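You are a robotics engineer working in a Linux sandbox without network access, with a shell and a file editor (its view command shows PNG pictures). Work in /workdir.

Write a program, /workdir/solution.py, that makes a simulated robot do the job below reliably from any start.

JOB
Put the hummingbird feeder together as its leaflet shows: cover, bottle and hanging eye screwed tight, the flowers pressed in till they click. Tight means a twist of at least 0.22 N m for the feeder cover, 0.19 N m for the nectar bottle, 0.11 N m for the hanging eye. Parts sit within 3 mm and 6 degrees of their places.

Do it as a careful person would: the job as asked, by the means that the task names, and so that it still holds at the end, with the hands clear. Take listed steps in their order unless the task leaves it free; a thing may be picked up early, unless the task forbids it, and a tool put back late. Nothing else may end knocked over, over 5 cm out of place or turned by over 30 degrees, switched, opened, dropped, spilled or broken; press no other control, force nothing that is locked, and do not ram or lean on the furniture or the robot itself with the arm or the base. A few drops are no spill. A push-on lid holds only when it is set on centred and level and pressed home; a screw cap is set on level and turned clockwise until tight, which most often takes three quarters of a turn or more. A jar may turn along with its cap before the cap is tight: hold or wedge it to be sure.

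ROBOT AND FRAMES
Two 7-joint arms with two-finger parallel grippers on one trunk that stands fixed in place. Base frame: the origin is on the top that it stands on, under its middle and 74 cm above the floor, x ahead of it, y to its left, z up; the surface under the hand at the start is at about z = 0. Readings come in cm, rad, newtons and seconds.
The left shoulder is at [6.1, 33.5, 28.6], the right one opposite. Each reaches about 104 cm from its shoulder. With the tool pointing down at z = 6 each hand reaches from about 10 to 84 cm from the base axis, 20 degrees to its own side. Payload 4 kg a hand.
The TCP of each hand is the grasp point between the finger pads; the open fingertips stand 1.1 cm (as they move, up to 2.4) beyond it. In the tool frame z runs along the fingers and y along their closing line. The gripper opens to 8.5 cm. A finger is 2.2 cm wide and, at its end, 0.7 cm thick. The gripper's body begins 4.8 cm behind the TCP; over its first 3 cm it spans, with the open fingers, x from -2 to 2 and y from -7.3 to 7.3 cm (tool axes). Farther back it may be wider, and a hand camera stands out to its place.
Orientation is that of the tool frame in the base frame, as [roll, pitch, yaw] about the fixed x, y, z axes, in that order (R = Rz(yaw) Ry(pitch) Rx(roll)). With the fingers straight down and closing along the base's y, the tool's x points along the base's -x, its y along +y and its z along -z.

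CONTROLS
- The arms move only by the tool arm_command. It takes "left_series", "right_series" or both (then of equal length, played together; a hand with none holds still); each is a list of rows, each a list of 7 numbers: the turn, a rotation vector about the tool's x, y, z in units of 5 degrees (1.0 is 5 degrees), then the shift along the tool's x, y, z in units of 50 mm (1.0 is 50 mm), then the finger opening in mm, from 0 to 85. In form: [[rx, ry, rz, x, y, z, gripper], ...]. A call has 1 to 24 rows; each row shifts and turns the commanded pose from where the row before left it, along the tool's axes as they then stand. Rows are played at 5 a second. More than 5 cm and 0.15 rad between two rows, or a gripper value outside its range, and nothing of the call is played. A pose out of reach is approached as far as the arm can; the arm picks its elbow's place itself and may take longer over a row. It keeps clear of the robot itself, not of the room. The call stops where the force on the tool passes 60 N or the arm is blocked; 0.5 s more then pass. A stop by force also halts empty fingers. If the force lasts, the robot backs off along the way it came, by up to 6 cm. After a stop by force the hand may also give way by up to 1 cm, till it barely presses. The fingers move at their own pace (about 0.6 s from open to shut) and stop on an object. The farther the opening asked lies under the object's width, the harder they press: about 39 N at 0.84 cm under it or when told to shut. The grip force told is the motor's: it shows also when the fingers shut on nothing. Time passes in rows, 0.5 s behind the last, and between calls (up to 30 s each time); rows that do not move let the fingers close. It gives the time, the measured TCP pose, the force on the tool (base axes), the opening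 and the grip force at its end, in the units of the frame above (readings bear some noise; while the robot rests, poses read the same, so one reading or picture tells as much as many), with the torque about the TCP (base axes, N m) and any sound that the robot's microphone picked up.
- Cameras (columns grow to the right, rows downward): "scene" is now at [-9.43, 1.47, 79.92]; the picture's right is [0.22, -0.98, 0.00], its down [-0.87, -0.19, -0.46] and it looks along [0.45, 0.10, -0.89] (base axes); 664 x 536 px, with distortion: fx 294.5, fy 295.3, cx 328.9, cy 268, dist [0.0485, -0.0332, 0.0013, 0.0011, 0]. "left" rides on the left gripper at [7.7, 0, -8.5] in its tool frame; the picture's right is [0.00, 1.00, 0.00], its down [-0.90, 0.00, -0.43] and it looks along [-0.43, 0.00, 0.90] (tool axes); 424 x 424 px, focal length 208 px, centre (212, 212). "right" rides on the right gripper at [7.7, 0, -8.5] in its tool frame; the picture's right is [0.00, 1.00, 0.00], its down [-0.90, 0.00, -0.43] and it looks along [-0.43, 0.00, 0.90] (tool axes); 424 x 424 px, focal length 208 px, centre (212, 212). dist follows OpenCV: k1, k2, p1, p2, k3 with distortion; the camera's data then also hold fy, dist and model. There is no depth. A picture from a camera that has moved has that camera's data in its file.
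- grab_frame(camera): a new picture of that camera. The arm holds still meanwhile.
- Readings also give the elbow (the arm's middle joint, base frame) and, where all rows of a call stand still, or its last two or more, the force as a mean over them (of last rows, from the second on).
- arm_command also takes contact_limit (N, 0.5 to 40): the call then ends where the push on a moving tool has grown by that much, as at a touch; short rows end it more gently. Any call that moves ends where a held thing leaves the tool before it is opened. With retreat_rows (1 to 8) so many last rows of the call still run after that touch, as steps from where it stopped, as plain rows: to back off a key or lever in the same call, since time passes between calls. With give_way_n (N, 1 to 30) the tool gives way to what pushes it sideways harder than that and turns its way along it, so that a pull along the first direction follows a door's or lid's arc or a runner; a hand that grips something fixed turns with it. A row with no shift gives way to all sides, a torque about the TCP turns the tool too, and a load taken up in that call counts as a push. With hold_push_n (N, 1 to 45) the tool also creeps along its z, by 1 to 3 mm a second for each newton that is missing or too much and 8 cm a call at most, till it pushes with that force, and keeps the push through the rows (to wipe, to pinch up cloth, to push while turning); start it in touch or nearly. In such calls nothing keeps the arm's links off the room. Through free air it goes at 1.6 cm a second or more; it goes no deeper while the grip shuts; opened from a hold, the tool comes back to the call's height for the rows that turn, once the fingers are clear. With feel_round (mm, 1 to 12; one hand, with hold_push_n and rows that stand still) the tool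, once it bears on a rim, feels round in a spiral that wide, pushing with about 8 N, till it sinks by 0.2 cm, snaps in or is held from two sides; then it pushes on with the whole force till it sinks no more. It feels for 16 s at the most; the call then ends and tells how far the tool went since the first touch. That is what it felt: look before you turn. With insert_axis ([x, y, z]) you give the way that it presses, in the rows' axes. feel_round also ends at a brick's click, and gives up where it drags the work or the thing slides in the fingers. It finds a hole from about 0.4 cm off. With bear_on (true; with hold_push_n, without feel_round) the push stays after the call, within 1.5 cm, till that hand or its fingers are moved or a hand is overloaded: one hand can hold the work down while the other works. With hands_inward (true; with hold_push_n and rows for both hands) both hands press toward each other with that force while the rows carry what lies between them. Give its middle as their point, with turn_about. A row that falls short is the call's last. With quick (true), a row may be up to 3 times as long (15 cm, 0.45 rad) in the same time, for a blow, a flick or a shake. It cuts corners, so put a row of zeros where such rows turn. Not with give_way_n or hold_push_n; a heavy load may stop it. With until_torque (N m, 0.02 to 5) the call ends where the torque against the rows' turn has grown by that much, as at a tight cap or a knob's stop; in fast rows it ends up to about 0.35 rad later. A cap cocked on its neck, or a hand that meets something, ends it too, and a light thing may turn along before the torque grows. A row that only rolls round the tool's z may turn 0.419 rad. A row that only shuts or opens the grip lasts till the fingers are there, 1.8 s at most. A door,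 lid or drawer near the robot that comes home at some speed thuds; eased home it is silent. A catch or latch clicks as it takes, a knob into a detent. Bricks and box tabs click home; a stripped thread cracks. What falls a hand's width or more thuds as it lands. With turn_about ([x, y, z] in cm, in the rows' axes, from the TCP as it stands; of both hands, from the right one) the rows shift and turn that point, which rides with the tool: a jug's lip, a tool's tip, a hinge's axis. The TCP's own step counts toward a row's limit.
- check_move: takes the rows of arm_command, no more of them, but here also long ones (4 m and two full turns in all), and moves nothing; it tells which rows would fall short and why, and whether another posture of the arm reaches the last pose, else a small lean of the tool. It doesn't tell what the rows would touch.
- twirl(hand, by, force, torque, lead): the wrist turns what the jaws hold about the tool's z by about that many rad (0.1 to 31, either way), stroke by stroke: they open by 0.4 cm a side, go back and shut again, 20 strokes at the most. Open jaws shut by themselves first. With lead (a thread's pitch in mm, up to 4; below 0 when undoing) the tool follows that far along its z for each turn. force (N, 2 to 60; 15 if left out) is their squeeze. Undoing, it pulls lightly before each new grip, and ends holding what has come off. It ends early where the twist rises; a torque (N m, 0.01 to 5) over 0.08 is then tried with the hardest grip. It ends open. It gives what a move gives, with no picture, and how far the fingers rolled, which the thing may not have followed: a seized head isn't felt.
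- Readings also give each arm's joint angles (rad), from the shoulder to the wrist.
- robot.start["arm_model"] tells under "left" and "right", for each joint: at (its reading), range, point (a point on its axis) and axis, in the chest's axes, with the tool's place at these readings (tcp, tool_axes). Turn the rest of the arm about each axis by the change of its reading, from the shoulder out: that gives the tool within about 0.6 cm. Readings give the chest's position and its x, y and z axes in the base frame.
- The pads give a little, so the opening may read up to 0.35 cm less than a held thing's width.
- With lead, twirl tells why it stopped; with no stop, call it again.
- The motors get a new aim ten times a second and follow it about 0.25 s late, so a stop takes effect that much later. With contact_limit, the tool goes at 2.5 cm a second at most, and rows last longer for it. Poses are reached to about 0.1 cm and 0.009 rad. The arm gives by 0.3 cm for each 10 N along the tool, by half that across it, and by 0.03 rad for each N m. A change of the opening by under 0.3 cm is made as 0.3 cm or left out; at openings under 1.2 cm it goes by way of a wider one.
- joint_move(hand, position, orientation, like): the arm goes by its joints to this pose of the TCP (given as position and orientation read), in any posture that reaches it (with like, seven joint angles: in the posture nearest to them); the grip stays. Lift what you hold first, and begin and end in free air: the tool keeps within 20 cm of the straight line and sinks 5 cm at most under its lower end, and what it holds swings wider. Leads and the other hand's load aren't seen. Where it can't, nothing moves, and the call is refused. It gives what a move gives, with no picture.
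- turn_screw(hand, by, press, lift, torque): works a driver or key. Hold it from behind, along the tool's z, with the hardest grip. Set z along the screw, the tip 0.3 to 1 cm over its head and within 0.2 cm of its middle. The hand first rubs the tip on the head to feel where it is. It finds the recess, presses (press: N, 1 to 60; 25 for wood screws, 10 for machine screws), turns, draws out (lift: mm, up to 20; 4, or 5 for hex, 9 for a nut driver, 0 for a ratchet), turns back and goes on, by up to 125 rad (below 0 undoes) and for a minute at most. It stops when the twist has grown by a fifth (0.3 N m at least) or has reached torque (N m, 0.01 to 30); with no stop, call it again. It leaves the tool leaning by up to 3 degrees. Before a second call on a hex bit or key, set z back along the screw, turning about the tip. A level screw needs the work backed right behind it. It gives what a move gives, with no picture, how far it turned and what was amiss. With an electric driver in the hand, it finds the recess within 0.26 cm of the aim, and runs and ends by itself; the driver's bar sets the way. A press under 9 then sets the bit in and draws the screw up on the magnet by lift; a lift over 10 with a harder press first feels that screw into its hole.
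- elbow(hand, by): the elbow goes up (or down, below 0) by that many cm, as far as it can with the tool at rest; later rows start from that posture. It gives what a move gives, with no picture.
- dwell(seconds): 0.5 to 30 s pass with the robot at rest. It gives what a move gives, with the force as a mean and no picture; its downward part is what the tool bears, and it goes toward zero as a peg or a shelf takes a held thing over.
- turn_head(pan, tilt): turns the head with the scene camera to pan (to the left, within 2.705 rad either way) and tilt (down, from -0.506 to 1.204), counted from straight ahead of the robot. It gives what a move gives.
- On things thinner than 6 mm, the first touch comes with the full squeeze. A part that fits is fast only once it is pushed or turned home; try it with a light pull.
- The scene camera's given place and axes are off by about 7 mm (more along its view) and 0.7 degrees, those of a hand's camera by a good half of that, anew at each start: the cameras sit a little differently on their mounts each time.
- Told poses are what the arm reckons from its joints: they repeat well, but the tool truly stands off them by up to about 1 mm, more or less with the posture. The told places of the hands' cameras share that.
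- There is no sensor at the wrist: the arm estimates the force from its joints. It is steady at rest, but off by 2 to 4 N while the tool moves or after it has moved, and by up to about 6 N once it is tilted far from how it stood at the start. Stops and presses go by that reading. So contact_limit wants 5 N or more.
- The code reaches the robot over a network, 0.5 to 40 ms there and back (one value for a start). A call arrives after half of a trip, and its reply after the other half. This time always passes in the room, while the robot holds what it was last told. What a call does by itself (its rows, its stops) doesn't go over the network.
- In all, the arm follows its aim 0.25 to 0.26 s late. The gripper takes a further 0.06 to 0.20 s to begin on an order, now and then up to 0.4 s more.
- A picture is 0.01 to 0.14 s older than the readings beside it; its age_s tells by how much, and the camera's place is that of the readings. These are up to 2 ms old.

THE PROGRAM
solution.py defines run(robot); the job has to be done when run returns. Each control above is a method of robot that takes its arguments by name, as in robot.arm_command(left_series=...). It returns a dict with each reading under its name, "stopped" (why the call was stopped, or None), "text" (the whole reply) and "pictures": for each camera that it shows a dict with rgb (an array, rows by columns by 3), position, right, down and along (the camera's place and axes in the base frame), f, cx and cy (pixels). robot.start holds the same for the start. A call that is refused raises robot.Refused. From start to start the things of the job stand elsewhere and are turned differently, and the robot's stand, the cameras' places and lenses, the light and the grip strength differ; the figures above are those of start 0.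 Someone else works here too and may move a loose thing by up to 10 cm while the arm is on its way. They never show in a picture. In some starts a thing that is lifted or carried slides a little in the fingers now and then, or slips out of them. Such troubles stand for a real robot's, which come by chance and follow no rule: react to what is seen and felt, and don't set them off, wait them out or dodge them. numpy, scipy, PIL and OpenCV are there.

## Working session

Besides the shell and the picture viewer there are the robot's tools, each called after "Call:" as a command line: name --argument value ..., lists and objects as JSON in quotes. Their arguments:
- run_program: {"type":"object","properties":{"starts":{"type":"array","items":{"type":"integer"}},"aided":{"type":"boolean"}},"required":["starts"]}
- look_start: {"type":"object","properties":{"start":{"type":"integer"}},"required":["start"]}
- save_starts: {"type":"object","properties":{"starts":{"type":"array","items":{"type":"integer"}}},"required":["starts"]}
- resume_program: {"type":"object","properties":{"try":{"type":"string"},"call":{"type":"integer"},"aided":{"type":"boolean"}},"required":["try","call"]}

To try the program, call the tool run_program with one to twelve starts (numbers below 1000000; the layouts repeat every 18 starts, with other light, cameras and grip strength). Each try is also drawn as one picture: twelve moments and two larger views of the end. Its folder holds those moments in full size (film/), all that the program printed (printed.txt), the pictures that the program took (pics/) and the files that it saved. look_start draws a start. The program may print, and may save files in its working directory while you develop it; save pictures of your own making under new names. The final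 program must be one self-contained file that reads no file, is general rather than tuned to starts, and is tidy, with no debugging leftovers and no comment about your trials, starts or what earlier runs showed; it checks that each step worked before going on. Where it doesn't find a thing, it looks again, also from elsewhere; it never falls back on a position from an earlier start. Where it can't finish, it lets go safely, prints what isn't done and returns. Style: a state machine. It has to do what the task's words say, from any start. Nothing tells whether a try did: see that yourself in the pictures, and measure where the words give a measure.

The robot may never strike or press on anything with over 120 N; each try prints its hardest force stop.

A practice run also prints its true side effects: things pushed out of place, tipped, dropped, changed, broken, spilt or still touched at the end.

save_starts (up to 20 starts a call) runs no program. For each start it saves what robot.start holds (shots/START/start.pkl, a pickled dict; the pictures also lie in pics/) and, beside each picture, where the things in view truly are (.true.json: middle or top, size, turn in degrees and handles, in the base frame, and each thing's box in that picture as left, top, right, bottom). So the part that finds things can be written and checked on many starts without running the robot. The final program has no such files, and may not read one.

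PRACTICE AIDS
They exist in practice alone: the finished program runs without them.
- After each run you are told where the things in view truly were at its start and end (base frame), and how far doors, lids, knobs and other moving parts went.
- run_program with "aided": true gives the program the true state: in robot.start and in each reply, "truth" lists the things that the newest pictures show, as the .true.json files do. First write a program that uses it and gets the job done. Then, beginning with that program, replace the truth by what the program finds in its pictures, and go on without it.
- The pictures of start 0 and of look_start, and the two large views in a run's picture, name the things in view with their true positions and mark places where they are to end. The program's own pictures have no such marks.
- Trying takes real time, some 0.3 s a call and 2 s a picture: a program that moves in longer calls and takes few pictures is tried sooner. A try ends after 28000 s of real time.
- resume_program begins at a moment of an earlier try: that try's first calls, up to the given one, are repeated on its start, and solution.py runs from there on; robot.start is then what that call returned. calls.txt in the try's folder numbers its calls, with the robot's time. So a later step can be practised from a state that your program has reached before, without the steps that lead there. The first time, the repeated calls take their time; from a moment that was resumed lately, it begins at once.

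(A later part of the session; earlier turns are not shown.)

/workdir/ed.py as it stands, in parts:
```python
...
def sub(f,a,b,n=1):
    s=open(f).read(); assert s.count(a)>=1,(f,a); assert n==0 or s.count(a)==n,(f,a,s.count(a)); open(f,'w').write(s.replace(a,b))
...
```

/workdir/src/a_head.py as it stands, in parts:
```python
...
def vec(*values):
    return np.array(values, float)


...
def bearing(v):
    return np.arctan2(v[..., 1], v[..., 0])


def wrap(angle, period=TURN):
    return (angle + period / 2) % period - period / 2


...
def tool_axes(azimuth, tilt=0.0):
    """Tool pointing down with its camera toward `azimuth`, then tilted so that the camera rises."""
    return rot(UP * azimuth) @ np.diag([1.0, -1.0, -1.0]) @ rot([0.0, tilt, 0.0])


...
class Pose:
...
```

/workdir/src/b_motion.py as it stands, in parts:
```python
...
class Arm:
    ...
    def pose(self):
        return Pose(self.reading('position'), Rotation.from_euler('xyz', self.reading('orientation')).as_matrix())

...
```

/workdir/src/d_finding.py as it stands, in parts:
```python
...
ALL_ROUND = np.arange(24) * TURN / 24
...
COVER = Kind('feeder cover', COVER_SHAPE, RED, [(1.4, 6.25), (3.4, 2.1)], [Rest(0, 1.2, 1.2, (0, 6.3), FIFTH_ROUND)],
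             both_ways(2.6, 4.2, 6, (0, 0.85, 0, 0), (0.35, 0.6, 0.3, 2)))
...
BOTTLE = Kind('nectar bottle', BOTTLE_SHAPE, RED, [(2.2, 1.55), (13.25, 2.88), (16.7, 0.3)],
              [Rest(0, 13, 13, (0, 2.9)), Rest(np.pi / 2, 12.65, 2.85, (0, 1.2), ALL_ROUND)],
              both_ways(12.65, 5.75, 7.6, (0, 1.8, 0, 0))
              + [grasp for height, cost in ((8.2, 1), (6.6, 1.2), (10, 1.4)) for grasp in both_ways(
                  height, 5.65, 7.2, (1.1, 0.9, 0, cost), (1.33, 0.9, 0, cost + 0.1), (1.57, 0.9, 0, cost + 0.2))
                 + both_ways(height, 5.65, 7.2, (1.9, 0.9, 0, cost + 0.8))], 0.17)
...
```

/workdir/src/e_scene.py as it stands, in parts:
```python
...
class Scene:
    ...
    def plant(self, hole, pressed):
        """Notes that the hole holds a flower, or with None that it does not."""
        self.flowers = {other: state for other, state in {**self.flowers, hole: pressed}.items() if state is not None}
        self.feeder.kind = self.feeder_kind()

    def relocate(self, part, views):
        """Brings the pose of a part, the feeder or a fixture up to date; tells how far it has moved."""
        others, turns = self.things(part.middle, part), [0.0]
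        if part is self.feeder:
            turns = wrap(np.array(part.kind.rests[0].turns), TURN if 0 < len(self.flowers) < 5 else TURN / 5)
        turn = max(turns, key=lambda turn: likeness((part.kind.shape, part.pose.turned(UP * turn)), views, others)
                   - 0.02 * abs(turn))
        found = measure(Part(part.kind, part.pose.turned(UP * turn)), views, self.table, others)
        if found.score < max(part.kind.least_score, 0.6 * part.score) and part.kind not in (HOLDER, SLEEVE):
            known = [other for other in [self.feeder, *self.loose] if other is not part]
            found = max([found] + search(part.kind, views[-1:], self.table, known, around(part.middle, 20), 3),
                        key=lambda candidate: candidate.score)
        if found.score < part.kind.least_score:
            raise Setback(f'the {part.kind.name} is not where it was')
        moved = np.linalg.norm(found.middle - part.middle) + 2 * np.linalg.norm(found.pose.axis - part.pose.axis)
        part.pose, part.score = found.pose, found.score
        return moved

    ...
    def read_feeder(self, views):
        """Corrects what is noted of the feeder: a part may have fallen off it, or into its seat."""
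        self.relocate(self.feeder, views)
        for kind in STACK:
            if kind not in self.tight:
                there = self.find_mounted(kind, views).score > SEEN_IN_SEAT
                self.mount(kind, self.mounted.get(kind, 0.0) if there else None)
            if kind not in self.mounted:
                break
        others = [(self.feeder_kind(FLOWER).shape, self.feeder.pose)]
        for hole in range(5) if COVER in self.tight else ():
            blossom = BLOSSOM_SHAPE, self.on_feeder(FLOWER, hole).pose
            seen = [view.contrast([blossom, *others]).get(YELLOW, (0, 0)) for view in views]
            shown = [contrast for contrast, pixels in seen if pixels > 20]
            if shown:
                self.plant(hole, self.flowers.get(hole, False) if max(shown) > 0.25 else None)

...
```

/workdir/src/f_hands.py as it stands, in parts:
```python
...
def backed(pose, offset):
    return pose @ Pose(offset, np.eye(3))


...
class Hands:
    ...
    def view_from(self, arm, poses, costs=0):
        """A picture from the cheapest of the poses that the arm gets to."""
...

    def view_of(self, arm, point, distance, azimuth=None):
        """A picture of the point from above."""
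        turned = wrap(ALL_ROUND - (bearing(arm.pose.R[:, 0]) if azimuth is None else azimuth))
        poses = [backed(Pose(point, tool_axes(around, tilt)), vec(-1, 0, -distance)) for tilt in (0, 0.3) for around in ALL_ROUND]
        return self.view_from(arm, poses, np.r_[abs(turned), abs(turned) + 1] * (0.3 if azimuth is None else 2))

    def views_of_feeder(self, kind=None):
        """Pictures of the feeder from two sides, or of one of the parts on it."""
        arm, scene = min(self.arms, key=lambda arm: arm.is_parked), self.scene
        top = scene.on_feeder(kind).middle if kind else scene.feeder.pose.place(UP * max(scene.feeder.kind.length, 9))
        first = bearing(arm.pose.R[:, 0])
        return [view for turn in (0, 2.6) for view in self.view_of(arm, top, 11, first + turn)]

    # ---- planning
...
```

```bash
cd /workdir && cat src/g_job.py dev.py build.py
```

```text
# ---------------------------------------------------------------- the job

SWEEPS = (0, 0), (7, 0.6), (-7, -0.6)


class State(Enum):
    SURVEY = 'look the table over'
    RING = 'put the perch ring over the basin'
    COVER = 'set the cover on'
    TIGHTEN_COVER = 'screw the cover tight'
    FLOWERS = 'press the flowers in'
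    BOTTLE = 'set the bottle in'
    TIGHTEN_BOTTLE = 'screw the bottle tight'
    MOAT = 'put the ant moat over the stud'
    EYE = 'set the hanging eye on'
    TIGHTEN_EYE = 'screw the hanging eye tight'
    CHECK = 'check the feeder'
    RECOVER = 'recover'
    FINISH = 'clear the hands'


class Job:
    """The state machine. Each handler does its step and gives the next state, or raises a Setback."""
    MOST_SETBACKS = 7

    def __init__(self, robot):
        self.scene = Scene()
        self.hands = Hands(robot, self.scene)
        self.setbacks = Counter()
        self.sweeps = cycle(SWEEPS)
        self.handlers = {
            State.SURVEY: self.survey,
            State.RING: self.put_ring,
            State.COVER: lambda: self.put_on(COVER),
            State.TIGHTEN_COVER: lambda: self.tighten(COVER),
            State.FLOWERS: self.put_flower,
            State.BOTTLE: lambda: self.put_on(BOTTLE),
            State.TIGHTEN_BOTTLE: lambda: self.tighten(BOTTLE),
            State.MOAT: lambda: self.put_on(MOAT),
            State.EYE: lambda: self.put_on(EYE),
            State.TIGHTEN_EYE: lambda: self.tighten(EYE),
            State.CHECK: self.check,
            State.RECOVER: self.recover}

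    def steps_left(self):
        """The leaflet's steps that are not done yet, in their order."""
        mounted, tight = self.scene.mounted, self.scene.tight
        steps = [(State.RING, RING in mounted), (State.COVER, COVER in mounted), (State.TIGHTEN_COVER, COVER in tight),
                 (State.FLOWERS, sum(self.scene.flowers.values()) == 5), (State.BOTTLE, BOTTLE in mounted),
                 (State.TIGHTEN_BOTTLE, BOTTLE in tight), (State.MOAT, MOAT in mounted), (State.EYE, EYE in mounted),
                 (State.TIGHTEN_EYE, EYE in tight)]
        return [state for state, done in steps if not done]

    def next_step(self):
        return (self.steps_left() + [State.CHECK])[0]

    def run(self):
        state = State.SURVEY
        while state is not State.FINISH:
            print(f'step: {state.value}')
            try:
                state = self.handlers[state]()
            except Setback as setback:
                print(f'setback: {setback}')
                self.setbacks[state] += 1
                state = State.RECOVER if self.setbacks[state] < self.MOST_SETBACKS else State.FINISH
        self.finish()

    # ---- looking the table over

    def survey(self):
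        """Looks the table over, from more and more places while a part is missing."""
        scene, views = self.scene, self.sweep()
        if scene.feeder is None:
            self.find_basin(views)
            for arm in sorted(self.hands.arms, key=lambda arm: arm.is_parked):
                views += self.calibrate(arm, [view for view in views if view.camera is arm.camera])
            scene.table = Table(views)
        else:
            scene.find_feeder(views)
            scene.read_feeder(self.hands.views_of_feeder())
        for _ in SWEEPS[1:]:
            if scene.take_stock(views):
                return self.next_step()
            views += self.sweep()
        scene.take_stock(views)
        return self.next_step()

    def sweep(self):
        """Pictures of the whole table from both hands, each time from other places."""
        aside, swivel = next(self.sweeps)
        views = []
        for arm in sorted(self.hands.arms, key=lambda arm: (arm.is_parked, arm.side == 'left')):
            first, second = (42, 16) if arm.side == 'left' else (-2, -26)
            for x, y, tilt in ((39, first, 0), (31, first, 0.4), (31, second, 0.4), (39, second, 0)):
                poses = [Pose(vec(x, y + aside, z), tool_axes(np.pi + swivel, tilt)) for z in (29, 33, 37)]
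                views += self.hands.view_from(arm, poses, np.arange(3))
        return views

    def find_basin(self, views):
        """Of the two wide red discs, the basin is the one that shows no holes."""
        table, discs = Table(views), []
        for found in search(replace(BASIN, least_score=0.2), views, table, [], WHOLE_TABLE, 3):
            covers = search(COVER, clearest(views, found, 1), table, [], around(found.middle, 9), 1)
            discs.append((found.score - max([cover.score for cover in covers], default=0), found))
        if not discs:
            raise Setback('the basin is not in sight')
        self.scene.table, self.scene.feeder = table, max(discs, key=lambda disc: disc[0])[1]
        self.scene.feeder.kind, self.scene.feeder.score = self.scene.feeder_kind(), 0
        self.scene.loose = [Part(Kind('unknown', BASIN_SHAPE, RED, [(17, 3)], []), self.scene.table.holder.pose)]

    def calibrate(self, arm, views):
        """Finds how the hand's camera sits on its mount, from pictures of the basin taken from three sides."""
        basin, close = self.scene.feeder, []
        for azimuth, distance in ((np.pi + 1.5, 11), (np.pi, 15), (np.pi - 1.5, 11)):
            close += self.hands.view_of(arm, basin.middle, distance, azimuth)
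        flat = Pose(vec(*basin.pose.p[:2], BOARD_TOP), np.eye(3))
        pose, share = fit(BASIN_SHAPE, flat, [3, 3, 0.01, 0.002, 0.002, 0.002], views + close,
                          reaches=(20, 14, 8, 5, 3, 2, 2), mount_spread=[0.5] * 3 + [0.01] * 3)
        if len(close) < 2 or share < 0.6:
            self.scene.feeder, arm.camera.mount = None, Camera().mount
            raise Setback(f'the pictures of the {arm.side} camera do not agree')
        basin.pose, arm.camera.calibrated = pose, True
        return close

    # ---- the leaflet's steps

    def fetch(self, kind, seats):
        """Takes a part of this kind in a grip that suits one of the seats; where it lies so that no grip does,
        it is first stood up or laid down elsewhere."""
        scene, hands = self.scene, self.hands
        for _ in range(7):
            parts = sorted((part for part in scene.loose if part.kind is kind), key=lambda part: part.middle[0])
            if not parts:
                raise Setback(f'no {kind.name} is in sight')
            choices = (hands.plans(part, places(part)) for places in (lambda _: seats, scene.stands, scene.beds) for part in parts)
            plan = hands.take(next(filter(None, choices), []))
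            if plan and plan.seats is seats:
                return
            if plan:
                hands.put_aside(plan.seats)
        raise Setback(f'the {kind.name} does not come into a useful grip')

    def put_ring(self):
        """Clears what lies where the ring is to go, then puts the ring over the basin."""
        scene, hands = self.scene, self.hands
        for part in scene.loose:
            if part.kind is not RING and flat_distance(part.pose.place(part.kind.rims), scene.feeder.middle).min() < RING.radius + 0.3:
                plan = hands.take(hands.plans(part, scene.stands(part)) or hands.plans(part, scene.beds(part)))
                if plan:
                    hands.put_aside(plan.seats)
                else:
                    self.setbacks[State.RING] += 0.5
                return State.RING if self.setbacks[State.RING] < self.MOST_SETBACKS else State.FINISH
        return self.put_on(RING)

    def put_on(self, kind):
        scene, hands = self.scene, self.hands
        seats = [scene.seat(kind)]
        self.fetch(kind, seats)
        hands.lower_into(*hands.carry(seats))
        scene.mount(kind)
        hands.release()
        if not JOINTS[kind].turns:
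            self.verify(kind)
        return self.next_step()

    def verify(self, kind):
        """Makes sure that the part sits as low on the feeder as it should."""
        scene, joint, views = self.scene, JOINTS[kind], self.hands.views_of_feeder(kind)
        scene.relocate(scene.feeder, views)
        part = scene.find_mounted(kind, views)
        if part.score < SEEN_IN_SEAT or part.pose.p[2] - scene.feeder.pose.p[2] > joint.home + 0.3:
            raise Setback(f'the {kind.name} does not sit in its place')

    def tighten(self, kind):
        self.hands.screw(kind)
        self.verify(kind)
        self.scene.tight.add(kind)
        return self.next_step()

    def put_flower(self):
        """Puts one more flower in, after pressing home any that has not been heard to click."""
        scene, hands = self.scene, self.hands
        for hole, pressed in scene.flowers.items():
            if not pressed:
                hands.press_home(scene.on_feeder(FLOWER, hole))
                scene.plant(hole, True)
                return self.next_step()
        seats = [scene.seat(FLOWER, hole) for hole in range(5) if hole not in scene.flowers]
        self.fetch(FLOWER, seats)
        seat, tool = hands.carry(seats)
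        scene.plant(seat.hole, hands.press_in(seat, tool))
        hands.release()
        return self.next_step()

    def check(self):
        self.scene.read_feeder(self.hands.views_of_feeder())
        if self.steps_left():
            raise Setback('the feeder is not complete')
        return State.FINISH

    # ---- when something went wrong, and at the end

    def recover(self):
        self.free_hands()
        return State.SURVEY

    def free_hands(self):
        """Puts down what is still held, opens the fingers and lifts the working hand clear."""
        hands, scene = self.hands, self.scene
        hold = hands.hold
        if hold and hold.arm.gap > 0.2:
            hold.arm.shift(3 * UP)
            hands.put_aside(scene.stands(hold.part) + scene.beds(hold.part))
        hands.hold = None
        for arm in hands.arms:
            arm.load = NO_LOAD
            if not arm.is_parked:
                arm.set_opening(min(arm.gap + 1.2, 8.5))
                arm.play(line(arm.pose, backed(arm.pose, LOOK_OFFSETS[3]), 1.5))

    def finish(self):
        try:
            self.free_hands()
            for arm in self.hands.arms:
                arm.park()
        except Setback as setback:
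            print(f'setback: {setback}')
        left = ', '.join(state.value for state in self.steps_left())
        print(f'not done: {left}' if left else 'the feeder is put together')


def run(robot):
    Job(robot).run()


# ======== dev hooks
import pickle, time, traceback, builtins, functools
np.set_printoptions(precision=2,suppress=True,linewidth=200)
G=dict(n=0,calls=0,truth=None,job=None)
def log(*a):
    j=G['job']; s=' '.join([f"[{G['calls']} {j.hands.arms[0].link.last['t']:.0f}s]" if j else '']+[('%.2f'%x if isinstance(x,float) else str(x)) for x in a])
    open('log.txt','a').write(s+'\n')
    if any(w in s for w in ('setback','not done','put together','Traceback')): builtins.print(s[:400])
print=log
def hook(cls,name):
    def deco(f):
        raw=cls.__dict__[name] if cls else None
        orig=getattr(cls,name) if cls else globals()[name]
        w=lambda *a,**k:f(orig,*a,**k)
        if cls: setattr(cls,name,staticmethod(w) if isinstance(raw,staticmethod) else w)
        else: globals()[name]=w
    return deco
def true(kind,near):
    ts=[t for t in G['truth'] or [] if kind.name.split()[-1] in t['name'].split()[-1] or (kind.name=='feeder' and 'basin' in t['name'])]
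    return min(ts,key=lambda t:np.linalg.norm(vec(*t['centre'])-near)) if ts else None
def err(kind,pose):
    if kind is None: return ''
    mid=pose.place(UP*(1.7 if kind.name=='feeder' else kind.length/2)); t=true(kind,mid)
    return f"{kind.name.split()[-1]} {mid} lean {np.degrees(pose.lean):.0f}"+(f" ERR {mid-t['centre']} t{t['tilt']}" if t else '')
@hook(Link,'call')
def _(o,self,control,**k):
    r=o(self,control,**k); G['calls']+=1
    if r.get('truth'): G['truth']=r['truth']
    G['reply']=r
    if 'left_position' in r:
        h=k.get('hand') or ('left' if 'left_series' in k else 'right'); rows=np.array(k.get(h+'_series',[[0]*7]))
        open('trace.txt','a').write(f"{G['calls']} {r['t']:.1f} {control[:5]} {h[0]} n{len(rows)} sum {rows[:,:6].sum(0)*5} g{rows[-1,6]:.0f} {({a:b for a,b in k.items() if 'series' not in a and control=='arm_command'})} p{vec(*r[h+'_position'])} o{vec(*r[h+'_orientation'])} F{vec(*r[h+'_ft_force'])} T{vec(*r[h+'_wrist_torque'])} gap {r[h+'_finger_gap']} {r['stopped'] or ''}\n")
    for x in r['text'].split('\n'):
        if 'heard' in x or 'reach' in x or 'limit of' in x: log('   !',x[:160])
    if r['stopped'] and 'contact_limit' not in k and 'until_torque' not in k: log('   ! stopped',r['stopped'][:200])
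    return r
@hook(Arm,'look')
def _(o,self):
    v=o(self); p=G['reply']['pictures'][self.side]; v.n=G['calls']
    ok,png=cv2.imencode('.png',p['rgb'])
    pickle.dump(dict({k:x for k,x in p.items() if k!='rgb'},png=png,truth=G['truth'],tool=(v.tool.p,v.tool.R),gap=self.gap,side=self.side,mount=(self.camera.mount.p,self.camera.mount.R),cast=self.camera.cast),open('v%04d.pkl'%G['calls'],'wb'))
    return v
@hook(Arm,'travel')
def _(o,self,goal,then=(),*a):
    t0=time.process_time()
    try: return o(self,goal,then,*a)
    except NoWay as e:
        log('   noway',self.side,self.pose.p,'->',goal.p,e,'cpu',time.process_time()-t0)
        pickle.dump(dict(side=self.side,last={k:x for k,x in self.link.last.items() if k!='pictures'},goal=(goal.p,goal.R),then=[(x.p,x.R) for x in then],blocks=self.obstacles(),load=self.load,opening=self.opening),open('noway%04d.pkl'%G['calls'],'wb')); raise
@hook(Scene,'relocate')
def _(o,self,part,views):
    m=o(self,part,views); log('  seen',err(part.kind,part.pose),'moved',m,'score',G.get('score',0.)); return m
@hook(None,'measure')
def _(o,*a,**k):
    p=o(*a,**k); G['score']=float(p.score); return p
@hook(Scene,'take_stock')
def _(o,self,views):
    r=o(self,views); T=[t for v in views for t in pickle.load(open('v%04d.pkl'%v.n,'rb'))['truth'] or []]; G['truth']=T
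    for p in self.loose: log('  stock',err(p.kind,p.pose),float(p.score))
    return r
@hook(Hands,'approach')
def _(o,self,plans,then=()):
    p,v=o(self,plans,then); log('  plan',p.arm.side,p.part.kind.name,'tilt',float(p.grasp.tilt),'h',p.grasp.height,'cost',float(p.cost),'tool z',p.tool.axis,'to',*{(s.carrier.kind.name if s.carrier.kind else 'spot') for s in p.seats}); return p,v
@hook(Hands,'close_on')
def _(o,self,plan,tool):
    o(self,plan,tool); log('  gap',plan.arm.gap)
@hook(Hands,'look_at_held')
def _(o,self,*a):
    b=self.hold.pose; v=o(self,*a); h=self.hold; t=true(h.part.kind,(v.tool@h.pose).place(UP*h.part.kind.length/2)); log('  held',err(h.part.kind,v.tool@h.pose),'ch',h.pose.p-b.p,'%.1fd'%np.degrees(np.linalg.norm(h.pose.axis-b.axis)),'TRUE' if t else '',v.tool.inverse().place(t['centre']) if t else ''); return v
@hook(Hands,'lower_into')
def _(o,self,seat,tool):
    G['touch']=[]; arm=self.hold.arm
    try: o(self,seat,tool)
    finally: log('  lowered',[round(float(z-tool.p[2]),2) for z in G['touch']],'at',arm.pose.p-tool.p,'tool z',tool.axis)
@hook(Hands,'press_in')
def _(o,self,seat,tool):
    G['touch']=[]; arm=self.hold.arm
    try: return o(self,seat,tool)
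    finally: log('  pressed',[round(float(z-tool.p[2]),2) for z in G['touch']],'at',arm.pose.p-tool.p,'tool z',tool.axis)
@hook(Arm,'touch')
def _(o,self,*a,**k):
    r=o(self,*a,**k); G.setdefault('touch',[]).append(self.pose.p[2]); return r
@hook(Arm,'play')
def _(o,self,path,**k):
    b=self.pose; r=o(self,path,**k)
    if 'hold_push_n' in k: log('   push',k['hold_push_n'],'feel' if 'feel_round' in k else '','rows',len(path),'d',self.pose.p-b.p,'F',self.reading('ft_force'),'Tz',float(self.reading('wrist_torque')[2]),(r['stopped'] or '')[:30])
    return r
@hook(Hands,'screw')
def _(o,self,kind):
    o(self,kind); log('  turned',float(self.scene.mounted[kind]))
@hook(Scene,'find_mounted')
def _(o,self,kind,views):
    p=o(self,kind,views); log('  on feeder',err(kind,p.pose),'share',float(p.score)); return p
@hook(Scene,'read_feeder')
def _(o,self,views):
    o(self,views); log('  read',[k.name for k in self.mounted],self.flowers)
@hook(Arm,'can_play')
def _(o,self,path):
    r=o(self,path)
    if not r: log('   cannot play',self.side,path[-1].p,path[-1].axis)
    return r
KINDS={k.name:k for k in (RING,COVER,FLOWER,BOTTLE,MOAT,EYE)}
@hook(Job,'next_step')
def _(o,self):
    s=self.scene; P=lambda p:(p.p,p.R)
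    pickle.dump(dict(calls=G['calls'],board=P(s.table.board),table={k:v for k,v in s.table.__dict__.items() if k in('surroundings','blocks')},leaflet=P(s.table.leaflet),feeder=P(s.feeder.pose),mounted={k.name:h for k,h in s.mounted.items()},flowers=s.flowers,tight=[k.name for k in s.tight],
        loose=[(p.kind.name,P(p.pose),p.score) for p in s.loose],arms=[(P(a.camera.mount),a.camera.cast,a.opening) for a in self.hands.arms]),open('state%04d.pkl'%G['calls'],'wb'))
    return o(self)
def restore(job,d):
    s=job.scene; t=s.table=Table.__new__(Table); t.__dict__.update(d['table']); t.board=Pose(*d['board']); t.leaflet=Pose(*d['leaflet'])
    t.holder=Part(HOLDER,t.board.moved(vec(11.5,-30,0))); t.sleeves=[Part(SLEEVE,t.board.moved(vec(-7.05,12.5+5*k,0))) for k in range(5)]
    s.mounted={KINDS[k]:h for k,h in d['mounted'].items()}; s.flowers=d['flowers']; s.tight={KINDS[k] for k in d['tight']}; s.feeder=Part(BASIN,Pose(*d['feeder'])); s.feeder.kind=s.feeder_kind()
    s.loose=[Part(KINDS[n],Pose(*p),sc) for n,p,sc in d['loose']]
    for a,(m,c,op) in zip(job.hands.arms,d['arms']): a.camera.mount=Pose(*m); a.camera.cast=c; a.camera.calibrated=True; a.opening=op
    G['calls']=d['calls']
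def run(robot):
    if 'left_position' not in robot.start or 'arm_model' not in robot.start: robot.start=dict(RESUME['start'],**dict(robot.dwell(seconds=.5)))
    job=G['job']=Job(robot)
    if RESUME:
        restore(job,RESUME); first=job.handlers[State.SURVEY]
        def once(): job.handlers[State.SURVEY]=first; return job.next_step()
        job.handlers[State.SURVEY]=once
    job.MOST_SETBACKS=MOST
    try: job.run()
    except Exception: log(traceback.format_exc()[-900:])
    log('cpu',time.process_time())
import sys,glob,pickle,base64
# build.py final | dev [most] [run/stateNNNN]
src=''.join(open(f).read() for f in sorted(glob.glob('src/?_*.py')))
if sys.argv[1]=='dev':
    src+=open('dev.py').read()+'MOST=%s\n'%(sys.argv[2] if len(sys.argv)>2 else 7)
    if len(sys.argv)>3:
        d=pickle.load(open(f'runs/{sys.argv[3]}.pkl','rb')); st=pickle.load(open('shots/%d/start.pkl'%(int(sys.argv[3].split('/')[0].split('start')[1])%18),'rb'))
        d['start']={k:st[k] for k in ('arm_model','chest position','chest axes')}
        src+='import base64\nRESUME=pickle.loads(base64.b64decode(%r))\n'%base64.b64encode(pickle.dumps(d))
    else: src+='RESUME=None\n'
open('solution.py','w').write(src)
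```

```bash
cd /workdir && cat ed.py && cat > e.py <<'EOF'
from ed import *
sub(F,'''    def view_of(self, arm, point, distance, azimuth=None):
        """A picture of the point from above."""
        turned = wrap(ALL_ROUND - (bearing(arm.pose.R[:, 0]) if azimuth is None else azimuth))
        poses = [backed(Pose(point, tool_axes(around, tilt)), vec(-1, 0, -distance)) for tilt in (0, 0.3) for around in ALL_ROUND]
        return self.view_from(arm, poses, np.r_[abs(turned), abs(turned) + 1] * (0.3 if azimuth is None else 2))
''','''    def view_of(self, arm, point, distance, azimuth, tilts=(0, 0.3)):
        """A picture of the point from about this side, with the tool at the first of the two tilts if it can be."""
        turned = np.abs(wrap(ALL_ROUND - azimuth))
        poses = [backed(Pose(point, tool_axes(side, tilt)), vec(-1, 0, -distance)) for tilt in tilts for side in ALL_ROUND]
        return self.view_from(arm, poses, 2 * np.r_[turned, turned + 1])
''')
sub(F,'''        first = bearing(arm.pose.R[:, 0])
        return [view for turn in (0, 2.6) for view in self.view_of(arm, top, 11, first + turn)]
''','''        first, tilts = bearing(arm.pose.R[:, 0]), (-0.45, -0.3) if BOTTLE in scene.mounted else (0, 0.3)
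        return [view for turn in (0, 2.2) for view in self.view_of(arm, top, 11, first + turn, tilts)]
''')
sub(E,'''        for hole in range(5) if COVER in self.tight else ():
''','''        for hole in [hole for hole in range(5) if COVER in self.tight and not self.flowers.get(hole)]:
''')
sub(E,'''self.plant(hole, self.flowers.get(hole, False) if max(shown) > 0.25 else None)''','''self.plant(hole, False if max(shown) > 0.1 else None)''')
sub(E,'''        if found.score < part.kind.least_score:
            raise''','''        if found.score < 0.75 * part.kind.least_score:
            raise''')
EOF
python3 e.py && grep -n "view_of(" src/*.py && python3 build.py dev 3 && python3 -c "import solution" && cat last.sh tr.sh && nproc
```

```text
A,B,C,D,E,F,G=['src/'+x for x in 'a_head.py b_motion.py c_vision.py d_finding.py e_scene.py f_hands.py g_job.py'.split()]
def sub(f,a,b,n=1):
    s=open(f).read(); assert s.count(a)>=1,(f,a); assert n==0 or s.count(a)==n,(f,a,s.count(a)); open(f,'w').write(s.replace(a,b))
def cut(f,a,b,new):
    s=open(f).read(); i=s.index(a); j=s.index(b,i) if b else len(s); open(f,'w').write(s[:i]+new+s[j:])
src/f_hands.py:77:    def view_of(self, arm, point, distance, azimuth, tilts=(0, 0.3)):
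src/f_hands.py:88:        return [view for turn in (0, 2.2) for view in self.view_of(arm, top, 11, first + turn, tilts)]
src/g_job.py:116:            close += self.hands.view_of(arm, basin.middle, distance, azimuth)
#!/bin/bash
# last.sh RUNPREFIX [from call] [width]
d=$(ls -d runs/$1* | tail -1); echo $d; awk -v a=${2:-0} '{n=substr($1,2)+0; if(n>=a||$1!~/^\[/)print}' $d/log.txt | cut -c1-${3:-170}
#!/bin/bash
d=$(ls -d runs/$1* | tail -1); awk -v a=$2 -v b=$3 '$1>=a&&$1<=b' $d/trace.txt | tr -s ' ' | cut -c1-${4:-200}
2
```

Call:
run_program --starts '[4,1,15,2,8,17]' --aided true

```text
start 4: the program ran to its end; ended at 1051 s after 618 calls; force stops 0; side effects: none; picture: runs/027_start4/film.png
truly, at the start (base frame, cm): perch ring middle [42.5, 29.5, 1.4], turned -90.0 degrees; ant moat middle [38.9, -17.2, 2.0], turned -90.0 degrees; feeder cover middle [20.6, -21.5, 2.6], turned -33.0 degrees; feeding flower middle [19.8, 23.3, 2.1], turned 99.0 degrees; feeding flower middle [25.6, -0.3, 2.1], turned 0.0 degrees; feeding flower middle [27.3, 36.7, 2.1], turned 55.0 degrees; feeding flower middle [25.6, 21.8, 2.1], turned -58.0 degrees; feeding flower middle [19.5, 38.3, 2.1], turned -89.0 degrees; nectar bottle middle [47.4, -24.0, 9.3], turned -90.0 degrees; hanging eye middle [47.6, -16.2, 1.6], turned -124.0 degrees; folded teal t-shirt middle [44.0, -41.3, 3.1], turned -89.0 degrees; nectar basin middle [31.4, 8.5, 2.6], turned -90.0 degrees; folded blue t-shirt middle [43.8, -41.0, 1.0], turned -91.0 degrees; teal board middle [35.9, 6.0, 1.3], turned -90.0 degrees; hummingbird feeder leaflet middle [63.3, 6.0, 13.3], turned -90.0 degrees; wooden tray middle [24.0, -38.0, 1.6], turned -90.0 degrees
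truly, at the end (base frame, cm): perch ring middle [31.5, 8.6, 2.0], turned -176.0 degrees; ant moat middle [31.6, 8.5, 19.1], turned -97.0 degrees; feeder cover middle [31.6, 8.5, 5.0], turned -39.0 degrees; feeding flower middle [33.9, 4.9, 4.7], turned 95.0 degrees; feeding flower middle [28.9, 5.2, 4.7], turned 2.0 degrees; feeding flower middle [35.8, 9.6, 4.7], turned -35.0 degrees; feeding flower middle [31.8, 12.8, 4.7], turned -56.0 degrees; feeding flower middle [27.6, 10.1, 4.7], turned -47.0 degrees; nectar bottle middle [31.6, 8.5, 13.1], turned 84.0 degrees; hanging eye middle [31.6, 8.6, 22.6], turned -49.0 degrees; dryer ball middle [24.7, 49.5, 3.2], turned -90.0 degrees; wash basket middle [36.9, 54.0, 2.8], turned -90.0 degrees; orange t-shirt middle [41.9, 53.2, 3.8], its own corners (two of the hem, then the upper outer ends) [[40.4, 51.2, 0.5], [41.2, 56.3, 0.6], [38.4, 61.6, 0.5], [47.0, 48.6, 0.5]], the middle of its top edge [41.5, 55.8, 7.4], 18% lying open; wooden tray middle [24.0, -38.0, 1.6], turned -90.0 degrees; folded teal t-shirt middle [44.0, -41.3, 3.1], turned -89.0 degrees; folded blue t-shirt middle [43.8, -41.0, 1.0], turned -91.0 degrees
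[79 165s] setback: no free way for the right arm
[412 708s] setback: no free way for the right arm
[618 1050s] the feeder is put together

start 1: the program ran to its end; ended at 404 s after 185 calls; force stops 0; side effects: hb perch is still touched; picture: runs/027_start1/film.png
truly, at the start (base frame, cm): perch ring middle [42.5, 44.5, 1.4], turned -90.0 degrees; ant moat middle [35.9, 11.8, 2.0], turned -20.0 degrees; feeder cover middle [23.3, 2.8, 2.6], turned -172.0 degrees; feeding flower middle [27.9, 50.4, 2.1], turned -11.0 degrees; feeding flower middle [23.0, 47.8, 2.1], turned 141.0 degrees; feeding flower middle [16.7, 35.4, 1.2], turned -107.0 degrees; feeding flower middle [22.3, 39.4, 2.1], turned 149.0 degrees; feeding flower middle [25.6, 55.3, 2.1], turned 179.0 degrees; nectar bottle middle [58.4, -5.5, 2.8], turned 35.0 degrees; hanging eye middle [46.7, -1.9, 1.6], turned 162.0 degrees; orange t-shirt middle [41.9, 68.2, 3.8], its own corners (two of the hem, then the upper outer ends) [[40.4, 66.2, 0.5], [41.2, 71.3, 0.6], [38.4, 76.6, 0.5], [47.0, 63.6, 0.5]], the middle of its top edge [41.5, 70.8, 7.4], 18% lying open; nectar basin middle [31.4, 23.5, 2.6], turned -90.0 degrees; teal board middle [35.9, 21.0, 1.3], turned -90.0 degrees; hummingbird feeder leaflet middle [63.3, 21.0, 13.3], turned -90.0 degrees; dryer ball middle [24.7, 64.5, 3.2], turned -90.0 degrees; wash basket middle [36.9, 69.0, 2.8], turned -90.0 degrees
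truly, at the end (base frame, cm): perch ring middle [42.2, 41.1, 1.5], turned -117.0 degrees; ant moat middle [35.9, 11.8, 2.0], turned -20.0 degrees; feeder cover middle [23.3, 2.8, 2.6], turned -172.0 degrees; feeding flower middle [27.9, 50.4, 2.1], turned -11.0 degrees; feeding flower middle [23.0, 47.8, 2.1], turned 141.0 degrees; feeding flower middle [16.7, 35.4, 1.2], turned -107.0 degrees; feeding flower middle [22.3, 39.4, 2.1], turned 149.0 degrees; feeding flower middle [25.6, 55.3, 2.1], turned 179.0 degrees; nectar bottle middle [58.4, -5.5, 2.8], turned 35.0 degrees; hanging eye middle [46.7, -1.9, 1.6], turned 162.0 degrees; hummingbird feeder leaflet middle [63.3, 21.0, 13.3], turned -90.0 degrees; teal board middle [35.9, 21.0, 1.3], turned -90.0 degrees; nectar basin middle [31.4, 23.5, 2.6], turned -90.0 degrees; orange t-shirt middle [41.9, 68.2, 3.8], its own corners (two of the hem, then the upper outer ends) [[40.4, 66.2, 0.5], [41.2, 71.3, 0.6], [38.4, 76.6, 0.5], [47.0, 63.6, 0.5]], the middle of its top edge [41.5, 70.8, 7.4], 18% lying open; wash basket middle [36.9, 69.0, 2.8], turned -90.0 degrees; citrus press middle [90.0, 34.0, 27.5], turned 0.0 degrees
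[57 132s] setback: the fingers shut to 0.0 cm at the perch ring
[153 375s] setback: the perch ring found no support
[162 384s] setback: the perch ring found no support
[170 391s] setback: the perch ring found no support
[175 396s] setback: the perch ring found no support
[185 404s] setback: the perch ring found no support
[185 404s] not done: put the perch ring over the basin, set the cover on, screw the cover tight, press the flowers in, set the bottle in, screw the bottle tight, put the ant moat over the stud, set the hanging eye on, screw the hanging eye tight

start 15: the program ran to its end; ended at 1206 s after 698 calls; force stops 0; side effects: none; picture: runs/027_start15/film.png
truly, at the start (base frame, cm): perch ring middle [37.5, 39.5, 1.4], turned -90.0 degrees; ant moat middle [29.2, 3.5, 2.0], turned 25.0 degrees; feeder cover middle [16.6, -1.5, 2.6], turned -6.0 degrees; feeding flower middle [16.6, 37.4, 2.1], turned -175.0 degrees; feeding flower middle [13.5, 26.4, 1.2], turned -177.0 degrees; feeding flower middle [22.6, 36.8, 2.1], turned -75.0 degrees; feeding flower middle [18.6, 32.6, 2.1], turned -103.0 degrees; nectar bottle middle [42.4, -14.0, 9.3], turned -90.0 degrees; hanging eye middle [33.4, -15.0, 3.3], turned -90.0 degrees; orange t-shirt middle [36.9, 63.2, 3.8], its own corners (two of the hem, then the upper outer ends) [[35.4, 61.2, 0.5], [36.2, 66.3, 0.6], [33.4, 71.6, 0.5], [42.0, 58.6, 0.5]], the middle of its top edge [36.5, 65.8, 7.4], 18% lying open; teal board middle [30.9, 16.0, 1.3], turned -90.0 degrees; nectar basin middle [26.4, 18.5, 2.6], turned -90.0 degrees; hummingbird feeder leaflet middle [58.8, 16.6, 13.3], turned -91.0 degrees; wash basket middle [31.9, 64.0, 2.8], turned -90.0 degrees; folded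 teal t-shirt middle [39.0, -31.3, 3.1], turned -89.0 degrees; folded blue t-shirt middle [38.8, -31.0, 1.0], turned -91.0 degrees
truly, at the end (base frame, cm): perch ring middle [26.9, 19.5, 2.0], turned -135.0 degrees; ant moat middle [26.8, 19.4, 19.1], turned 28.0 degrees; feeder cover middle [26.8, 19.4, 5.0], turned -27.0 degrees; feeding flower middle [24.9, 15.6, 4.7], turned -110.0 degrees; feeding flower middle [26.2, 23.6, 4.7], turned 159.0 degrees; feeding flower middle [29.9, 16.3, 4.7], turned 162.0 degrees; feeding flower middle [22.6, 20.1, 4.7], turned -111.0 degrees; nectar bottle middle [26.8, 19.4, 13.1], turned 66.0 degrees; hanging eye middle [26.8, 19.4, 22.6], turned -71.0 degrees; dryer ball middle [19.7, 59.5, 3.2], turned -90.0 degrees; orange t-shirt middle [36.9, 63.2, 3.8], its own corners (two of the hem, then the upper outer ends) [[35.4, 61.2, 0.5], [36.2, 66.3, 0.6], [33.4, 71.6, 0.5], [42.0, 58.6, 0.5]], the middle of its top edge [36.5, 65.8, 7.4], 18% lying open; wash basket middle [31.9, 64.0, 2.8], turned -90.0 degrees; folded teal t-shirt middle [39.0, -31.3, 3.1], turned -89.0 degrees; wooden tray middle [19.0, -28.0, 1.6], turned -90.0 degrees; folded blue t-shirt middle [38.8, -31.0, 1.0], turned -91.0 degrees
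[258 375s] setback: no arm gets to the part
[528 882s] setback: the hanging eye is not on the feeder
[698 1206s] the feeder is put together

start 2: the program ran to its end; ended at 793 s after 421 calls; force stops 0; side effects: none; picture: runs/027_start2/film.png
truly, at the start (base frame, cm): perch ring middle [42.5, 44.5, 1.4], turned -90.0 degrees; ant moat middle [34.3, 8.8, 2.0], turned 91.0 degrees; feeder cover middle [21.2, -4.0, 2.6], turned 80.0 degrees; feeding flower middle [24.0, 43.8, 2.1], turned -4.0 degrees; feeding flower middle [29.9, 51.7, 2.1], turned -177.0 degrees; feeding flower middle [17.4, 14.0, 1.2], turned -44.0 degrees; feeding flower middle [18.2, 46.7, 1.2], turned 121.0 degrees; feeding flower middle [22.1, 21.7, 2.1], turned 177.0 degrees; nectar bottle middle [50.5, -1.6, 3.7], turned 73.0 degrees; hanging eye middle [40.6, -11.3, 1.6], turned -164.0 degrees; orange t-shirt middle [41.9, 68.2, 3.8], its own corners (two of the hem, then the upper outer ends) [[40.4, 66.2, 0.5], [41.2, 71.3, 0.6], [38.4, 76.6, 0.5], [47.0, 63.6, 0.5]], the middle of its top edge [41.5, 70.8, 7.4], 18% lying open; teal board middle [35.9, 21.0, 1.3], turned -90.0 degrees; dryer ball middle [24.7, 64.5, 3.2], turned -90.0 degrees; nectar basin middle [31.4, 23.5, 2.6], turned -90.0 degrees; wash basket middle [36.9, 69.0, 2.8], turned -90.0 degrees; hummingbird feeder leaflet middle [63.3, 21.0, 13.3], turned -90.0 degrees
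truly, at the end (base frame, cm): perch ring middle [31.6, 23.7, 2.0], turned -121.0 degrees; ant moat middle [34.3, 8.8, 2.0], turned 91.0 degrees; feeder cover middle [31.6, 23.7, 5.0], turned 78.0 degrees; feeding flower middle [33.7, 27.4, 4.7], turned 10.0 degrees; feeding flower middle [35.8, 22.8, 4.7], turned -95.0 degrees; feeding flower middle [13.3, 18.3, 1.2], turned 117.0 degrees; feeding flower middle [28.7, 26.9, 4.7], turned 136.0 degrees; feeding flower middle [32.0, 19.4, 4.7], turned 164.0 degrees; nectar bottle middle [50.6, -1.5, 3.7], turned 72.0 degrees; hanging eye middle [40.6, -11.3, 1.6], turned -164.0 degrees; orange t-shirt middle [41.9, 68.2, 3.8], its own corners (two of the hem, then the upper outer ends) [[40.4, 66.2, 0.5], [41.2, 71.3, 0.6], [38.4, 76.6, 0.5], [47.0, 63.6, 0.5]], the middle of its top edge [41.5, 70.8, 7.4], 18% lying open; wash basket middle [36.9, 69.0, 2.8], turned -90.0 degrees
[286 419s] setback: no arm gets to the part
[346 568s] setback: no flower is in sight
[416 769s] setback: no flower is in sight
[421 793s] not done: press the flowers in, set the bottle in, screw the bottle tight, put the ant moat over the stud, set the hanging eye on, screw the hanging eye tight

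start 8: the program ran to its end; ended at 1284 s after 705 calls; force stops 0; side effects: none; picture: runs/027_start8/film.png
truly, at the start (base frame, cm): perch ring middle [42.5, 44.5, 1.4], turned -90.0 degrees; ant moat middle [34.2, 5.4, 2.0], turned 156.0 degrees; feeder cover middle [22.5, 1.5, 2.6], turned 87.0 degrees; feeding flower middle [21.6, 33.7, 2.1], turned -148.0 degrees; feeding flower middle [26.7, 48.4, 2.1], turned 32.0 degrees; feeding flower middle [17.8, 46.8, 1.2], turned -69.0 degrees; feeding flower middle [24.6, 54.0, 2.1], turned 62.0 degrees; feeding flower middle [17.1, 25.2, 1.2], turned -103.0 degrees; nectar bottle middle [47.4, -9.0, 9.3], turned -90.0 degrees; hanging eye middle [46.8, -1.0, 1.6], turned 71.0 degrees; teal board middle [35.9, 21.0, 1.3], turned -90.0 degrees; dryer ball middle [24.7, 64.5, 3.2], turned -90.0 degrees; nectar basin middle [31.4, 23.5, 2.6], turned -90.0 degrees; wash basket middle [36.9, 69.0, 2.8], turned -90.0 degrees; hummingbird feeder leaflet middle [63.3, 21.0, 13.3], turned -90.0 degrees; orange t-shirt middle [41.9, 68.2, 3.8], its own corners (two of the hem, then the upper outer ends) [[40.4, 66.2, 0.5], [41.2, 71.3, 0.6], [38.4, 76.6, 0.5], [47.0, 63.6, 0.5]], the middle of its top edge [41.5, 70.8, 7.4], 18% lying open
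truly, at the end (base frame, cm): perch ring middle [31.4, 23.8, 2.0], turned -107.0 degrees; ant moat middle [31.4, 23.9, 19.1], turned 159.0 degrees; feeder cover middle [31.4, 23.8, 5.0], turned 90.0 degrees; feeding flower middle [27.9, 21.3, 4.7], turned -163.0 degrees; feeding flower middle [35.7, 23.8, 4.7], turned 19.0 degrees; feeding flower middle [32.7, 27.9, 4.7], turned -14.0 degrees; feeding flower middle [32.7, 19.7, 4.7], turned 61.0 degrees; feeding flower middle [27.9, 26.4, 4.7], turned -138.0 degrees; nectar bottle middle [31.4, 23.8, 13.1], turned 87.0 degrees; hanging eye middle [31.4, 23.8, 22.6], turned 148.0 degrees; dryer ball middle [24.7, 64.5, 3.2], turned -90.0 degrees; orange t-shirt middle [41.9, 68.2, 3.8], its own corners (two of the hem, then the upper outer ends) [[40.4, 66.2, 0.5], [41.2, 71.3, 0.6], [38.4, 76.6, 0.5], [47.0, 63.6, 0.5]], the middle of its top edge [41.5, 70.8, 7.4], 18% lying open; wash basket middle [36.9, 69.0, 2.8], turned -90.0 degrees
[315 538s] setback: no flower is in sight
[642 1188s] setback: the hanging eye does not sit in its place
[705 1284s] the feeder is put together

start 17: the program ran to its end; ended at 969 s after 558 calls; force stops 0; side effects: none; picture: runs/027_start17/film.png
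truly, at the start (base frame, cm): perch ring middle [37.5, 39.5, 1.4], turned -90.0 degrees; ant moat middle [27.8, 2.1, 2.0], turned -167.0 degrees; feeder cover middle [13.6, -12.4, 2.6], turned -177.0 degrees; feeding flower middle [16.1, 33.9, 2.1], turned 103.0 degrees; feeding flower middle [25.9, 46.7, 2.1], turned -147.0 degrees; feeding flower middle [15.9, 26.3, 2.1], turned -102.0 degrees; nectar bottle middle [49.9, -10.6, 3.3], turned 18.0 degrees; hanging eye middle [33.4, -15.0, 3.3], turned -90.0 degrees; orange t-shirt middle [36.9, 63.2, 3.8], its own corners (two of the hem, then the upper outer ends) [[35.4, 61.2, 0.5], [36.2, 66.3, 0.6], [33.4, 71.6, 0.5], [42.0, 58.6, 0.5]], the middle of its top edge [36.5, 65.8, 7.4], 18% lying open; wash basket middle [31.9, 64.0, 2.8], turned -90.0 degrees; hummingbird feeder leaflet middle [58.3, 16.0, 13.3], turned -90.0 degrees; teal board middle [30.9, 16.0, 1.3], turned -90.0 degrees; nectar basin middle [26.4, 18.5, 2.6], turned -90.0 degrees; folded teal t-shirt middle [39.0, -31.3, 3.1], turned -89.0 degrees; folded blue t-shirt middle [38.8, -31.0, 1.0], turned -91.0 degrees
truly, at the end (base frame, cm): perch ring middle [26.7, 19.3, 2.0], turned -125.0 degrees; ant moat middle [26.7, 19.2, 19.1], turned -166.0 degrees; feeder cover middle [26.7, 19.2, 5.0], turned 138.0 degrees; feeding flower middle [24.6, 22.9, 4.7], turned 80.0 degrees; feeding flower middle [26.2, 14.9, 4.7], turned -137.0 degrees; feeding flower middle [30.6, 17.4, 4.7], turned -125.0 degrees; feeding flower middle [22.5, 18.3, 4.7], turned -117.0 degrees; nectar bottle middle [26.7, 19.2, 13.1], turned 43.0 degrees; hanging eye middle [26.7, 19.2, 22.6], turned -143.0 degrees; dryer ball middle [19.7, 59.5, 3.2], turned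 -90.0 degrees; orange t-shirt middle [36.9, 63.2, 3.8], its own corners (two of the hem, then the upper outer ends) [[35.4, 61.2, 0.5], [36.2, 66.3, 0.6], [33.4, 71.6, 0.5], [42.0, 58.6, 0.5]], the middle of its top edge [36.5, 65.8, 7.4], 18% lying open; wash basket middle [31.9, 64.0, 2.8], turned -90.0 degrees; folded teal t-shirt middle [39.0, -31.3, 3.1], turned -89.0 degrees; wooden tray middle [19.0, -28.0, 1.6], turned -90.0 degrees; folded blue t-shirt middle [38.8, -31.0, 1.0], turned -91.0 degrees
[278 427s] setback: the part slipped out of the fingers
[558 969s] the feeder is put together
```

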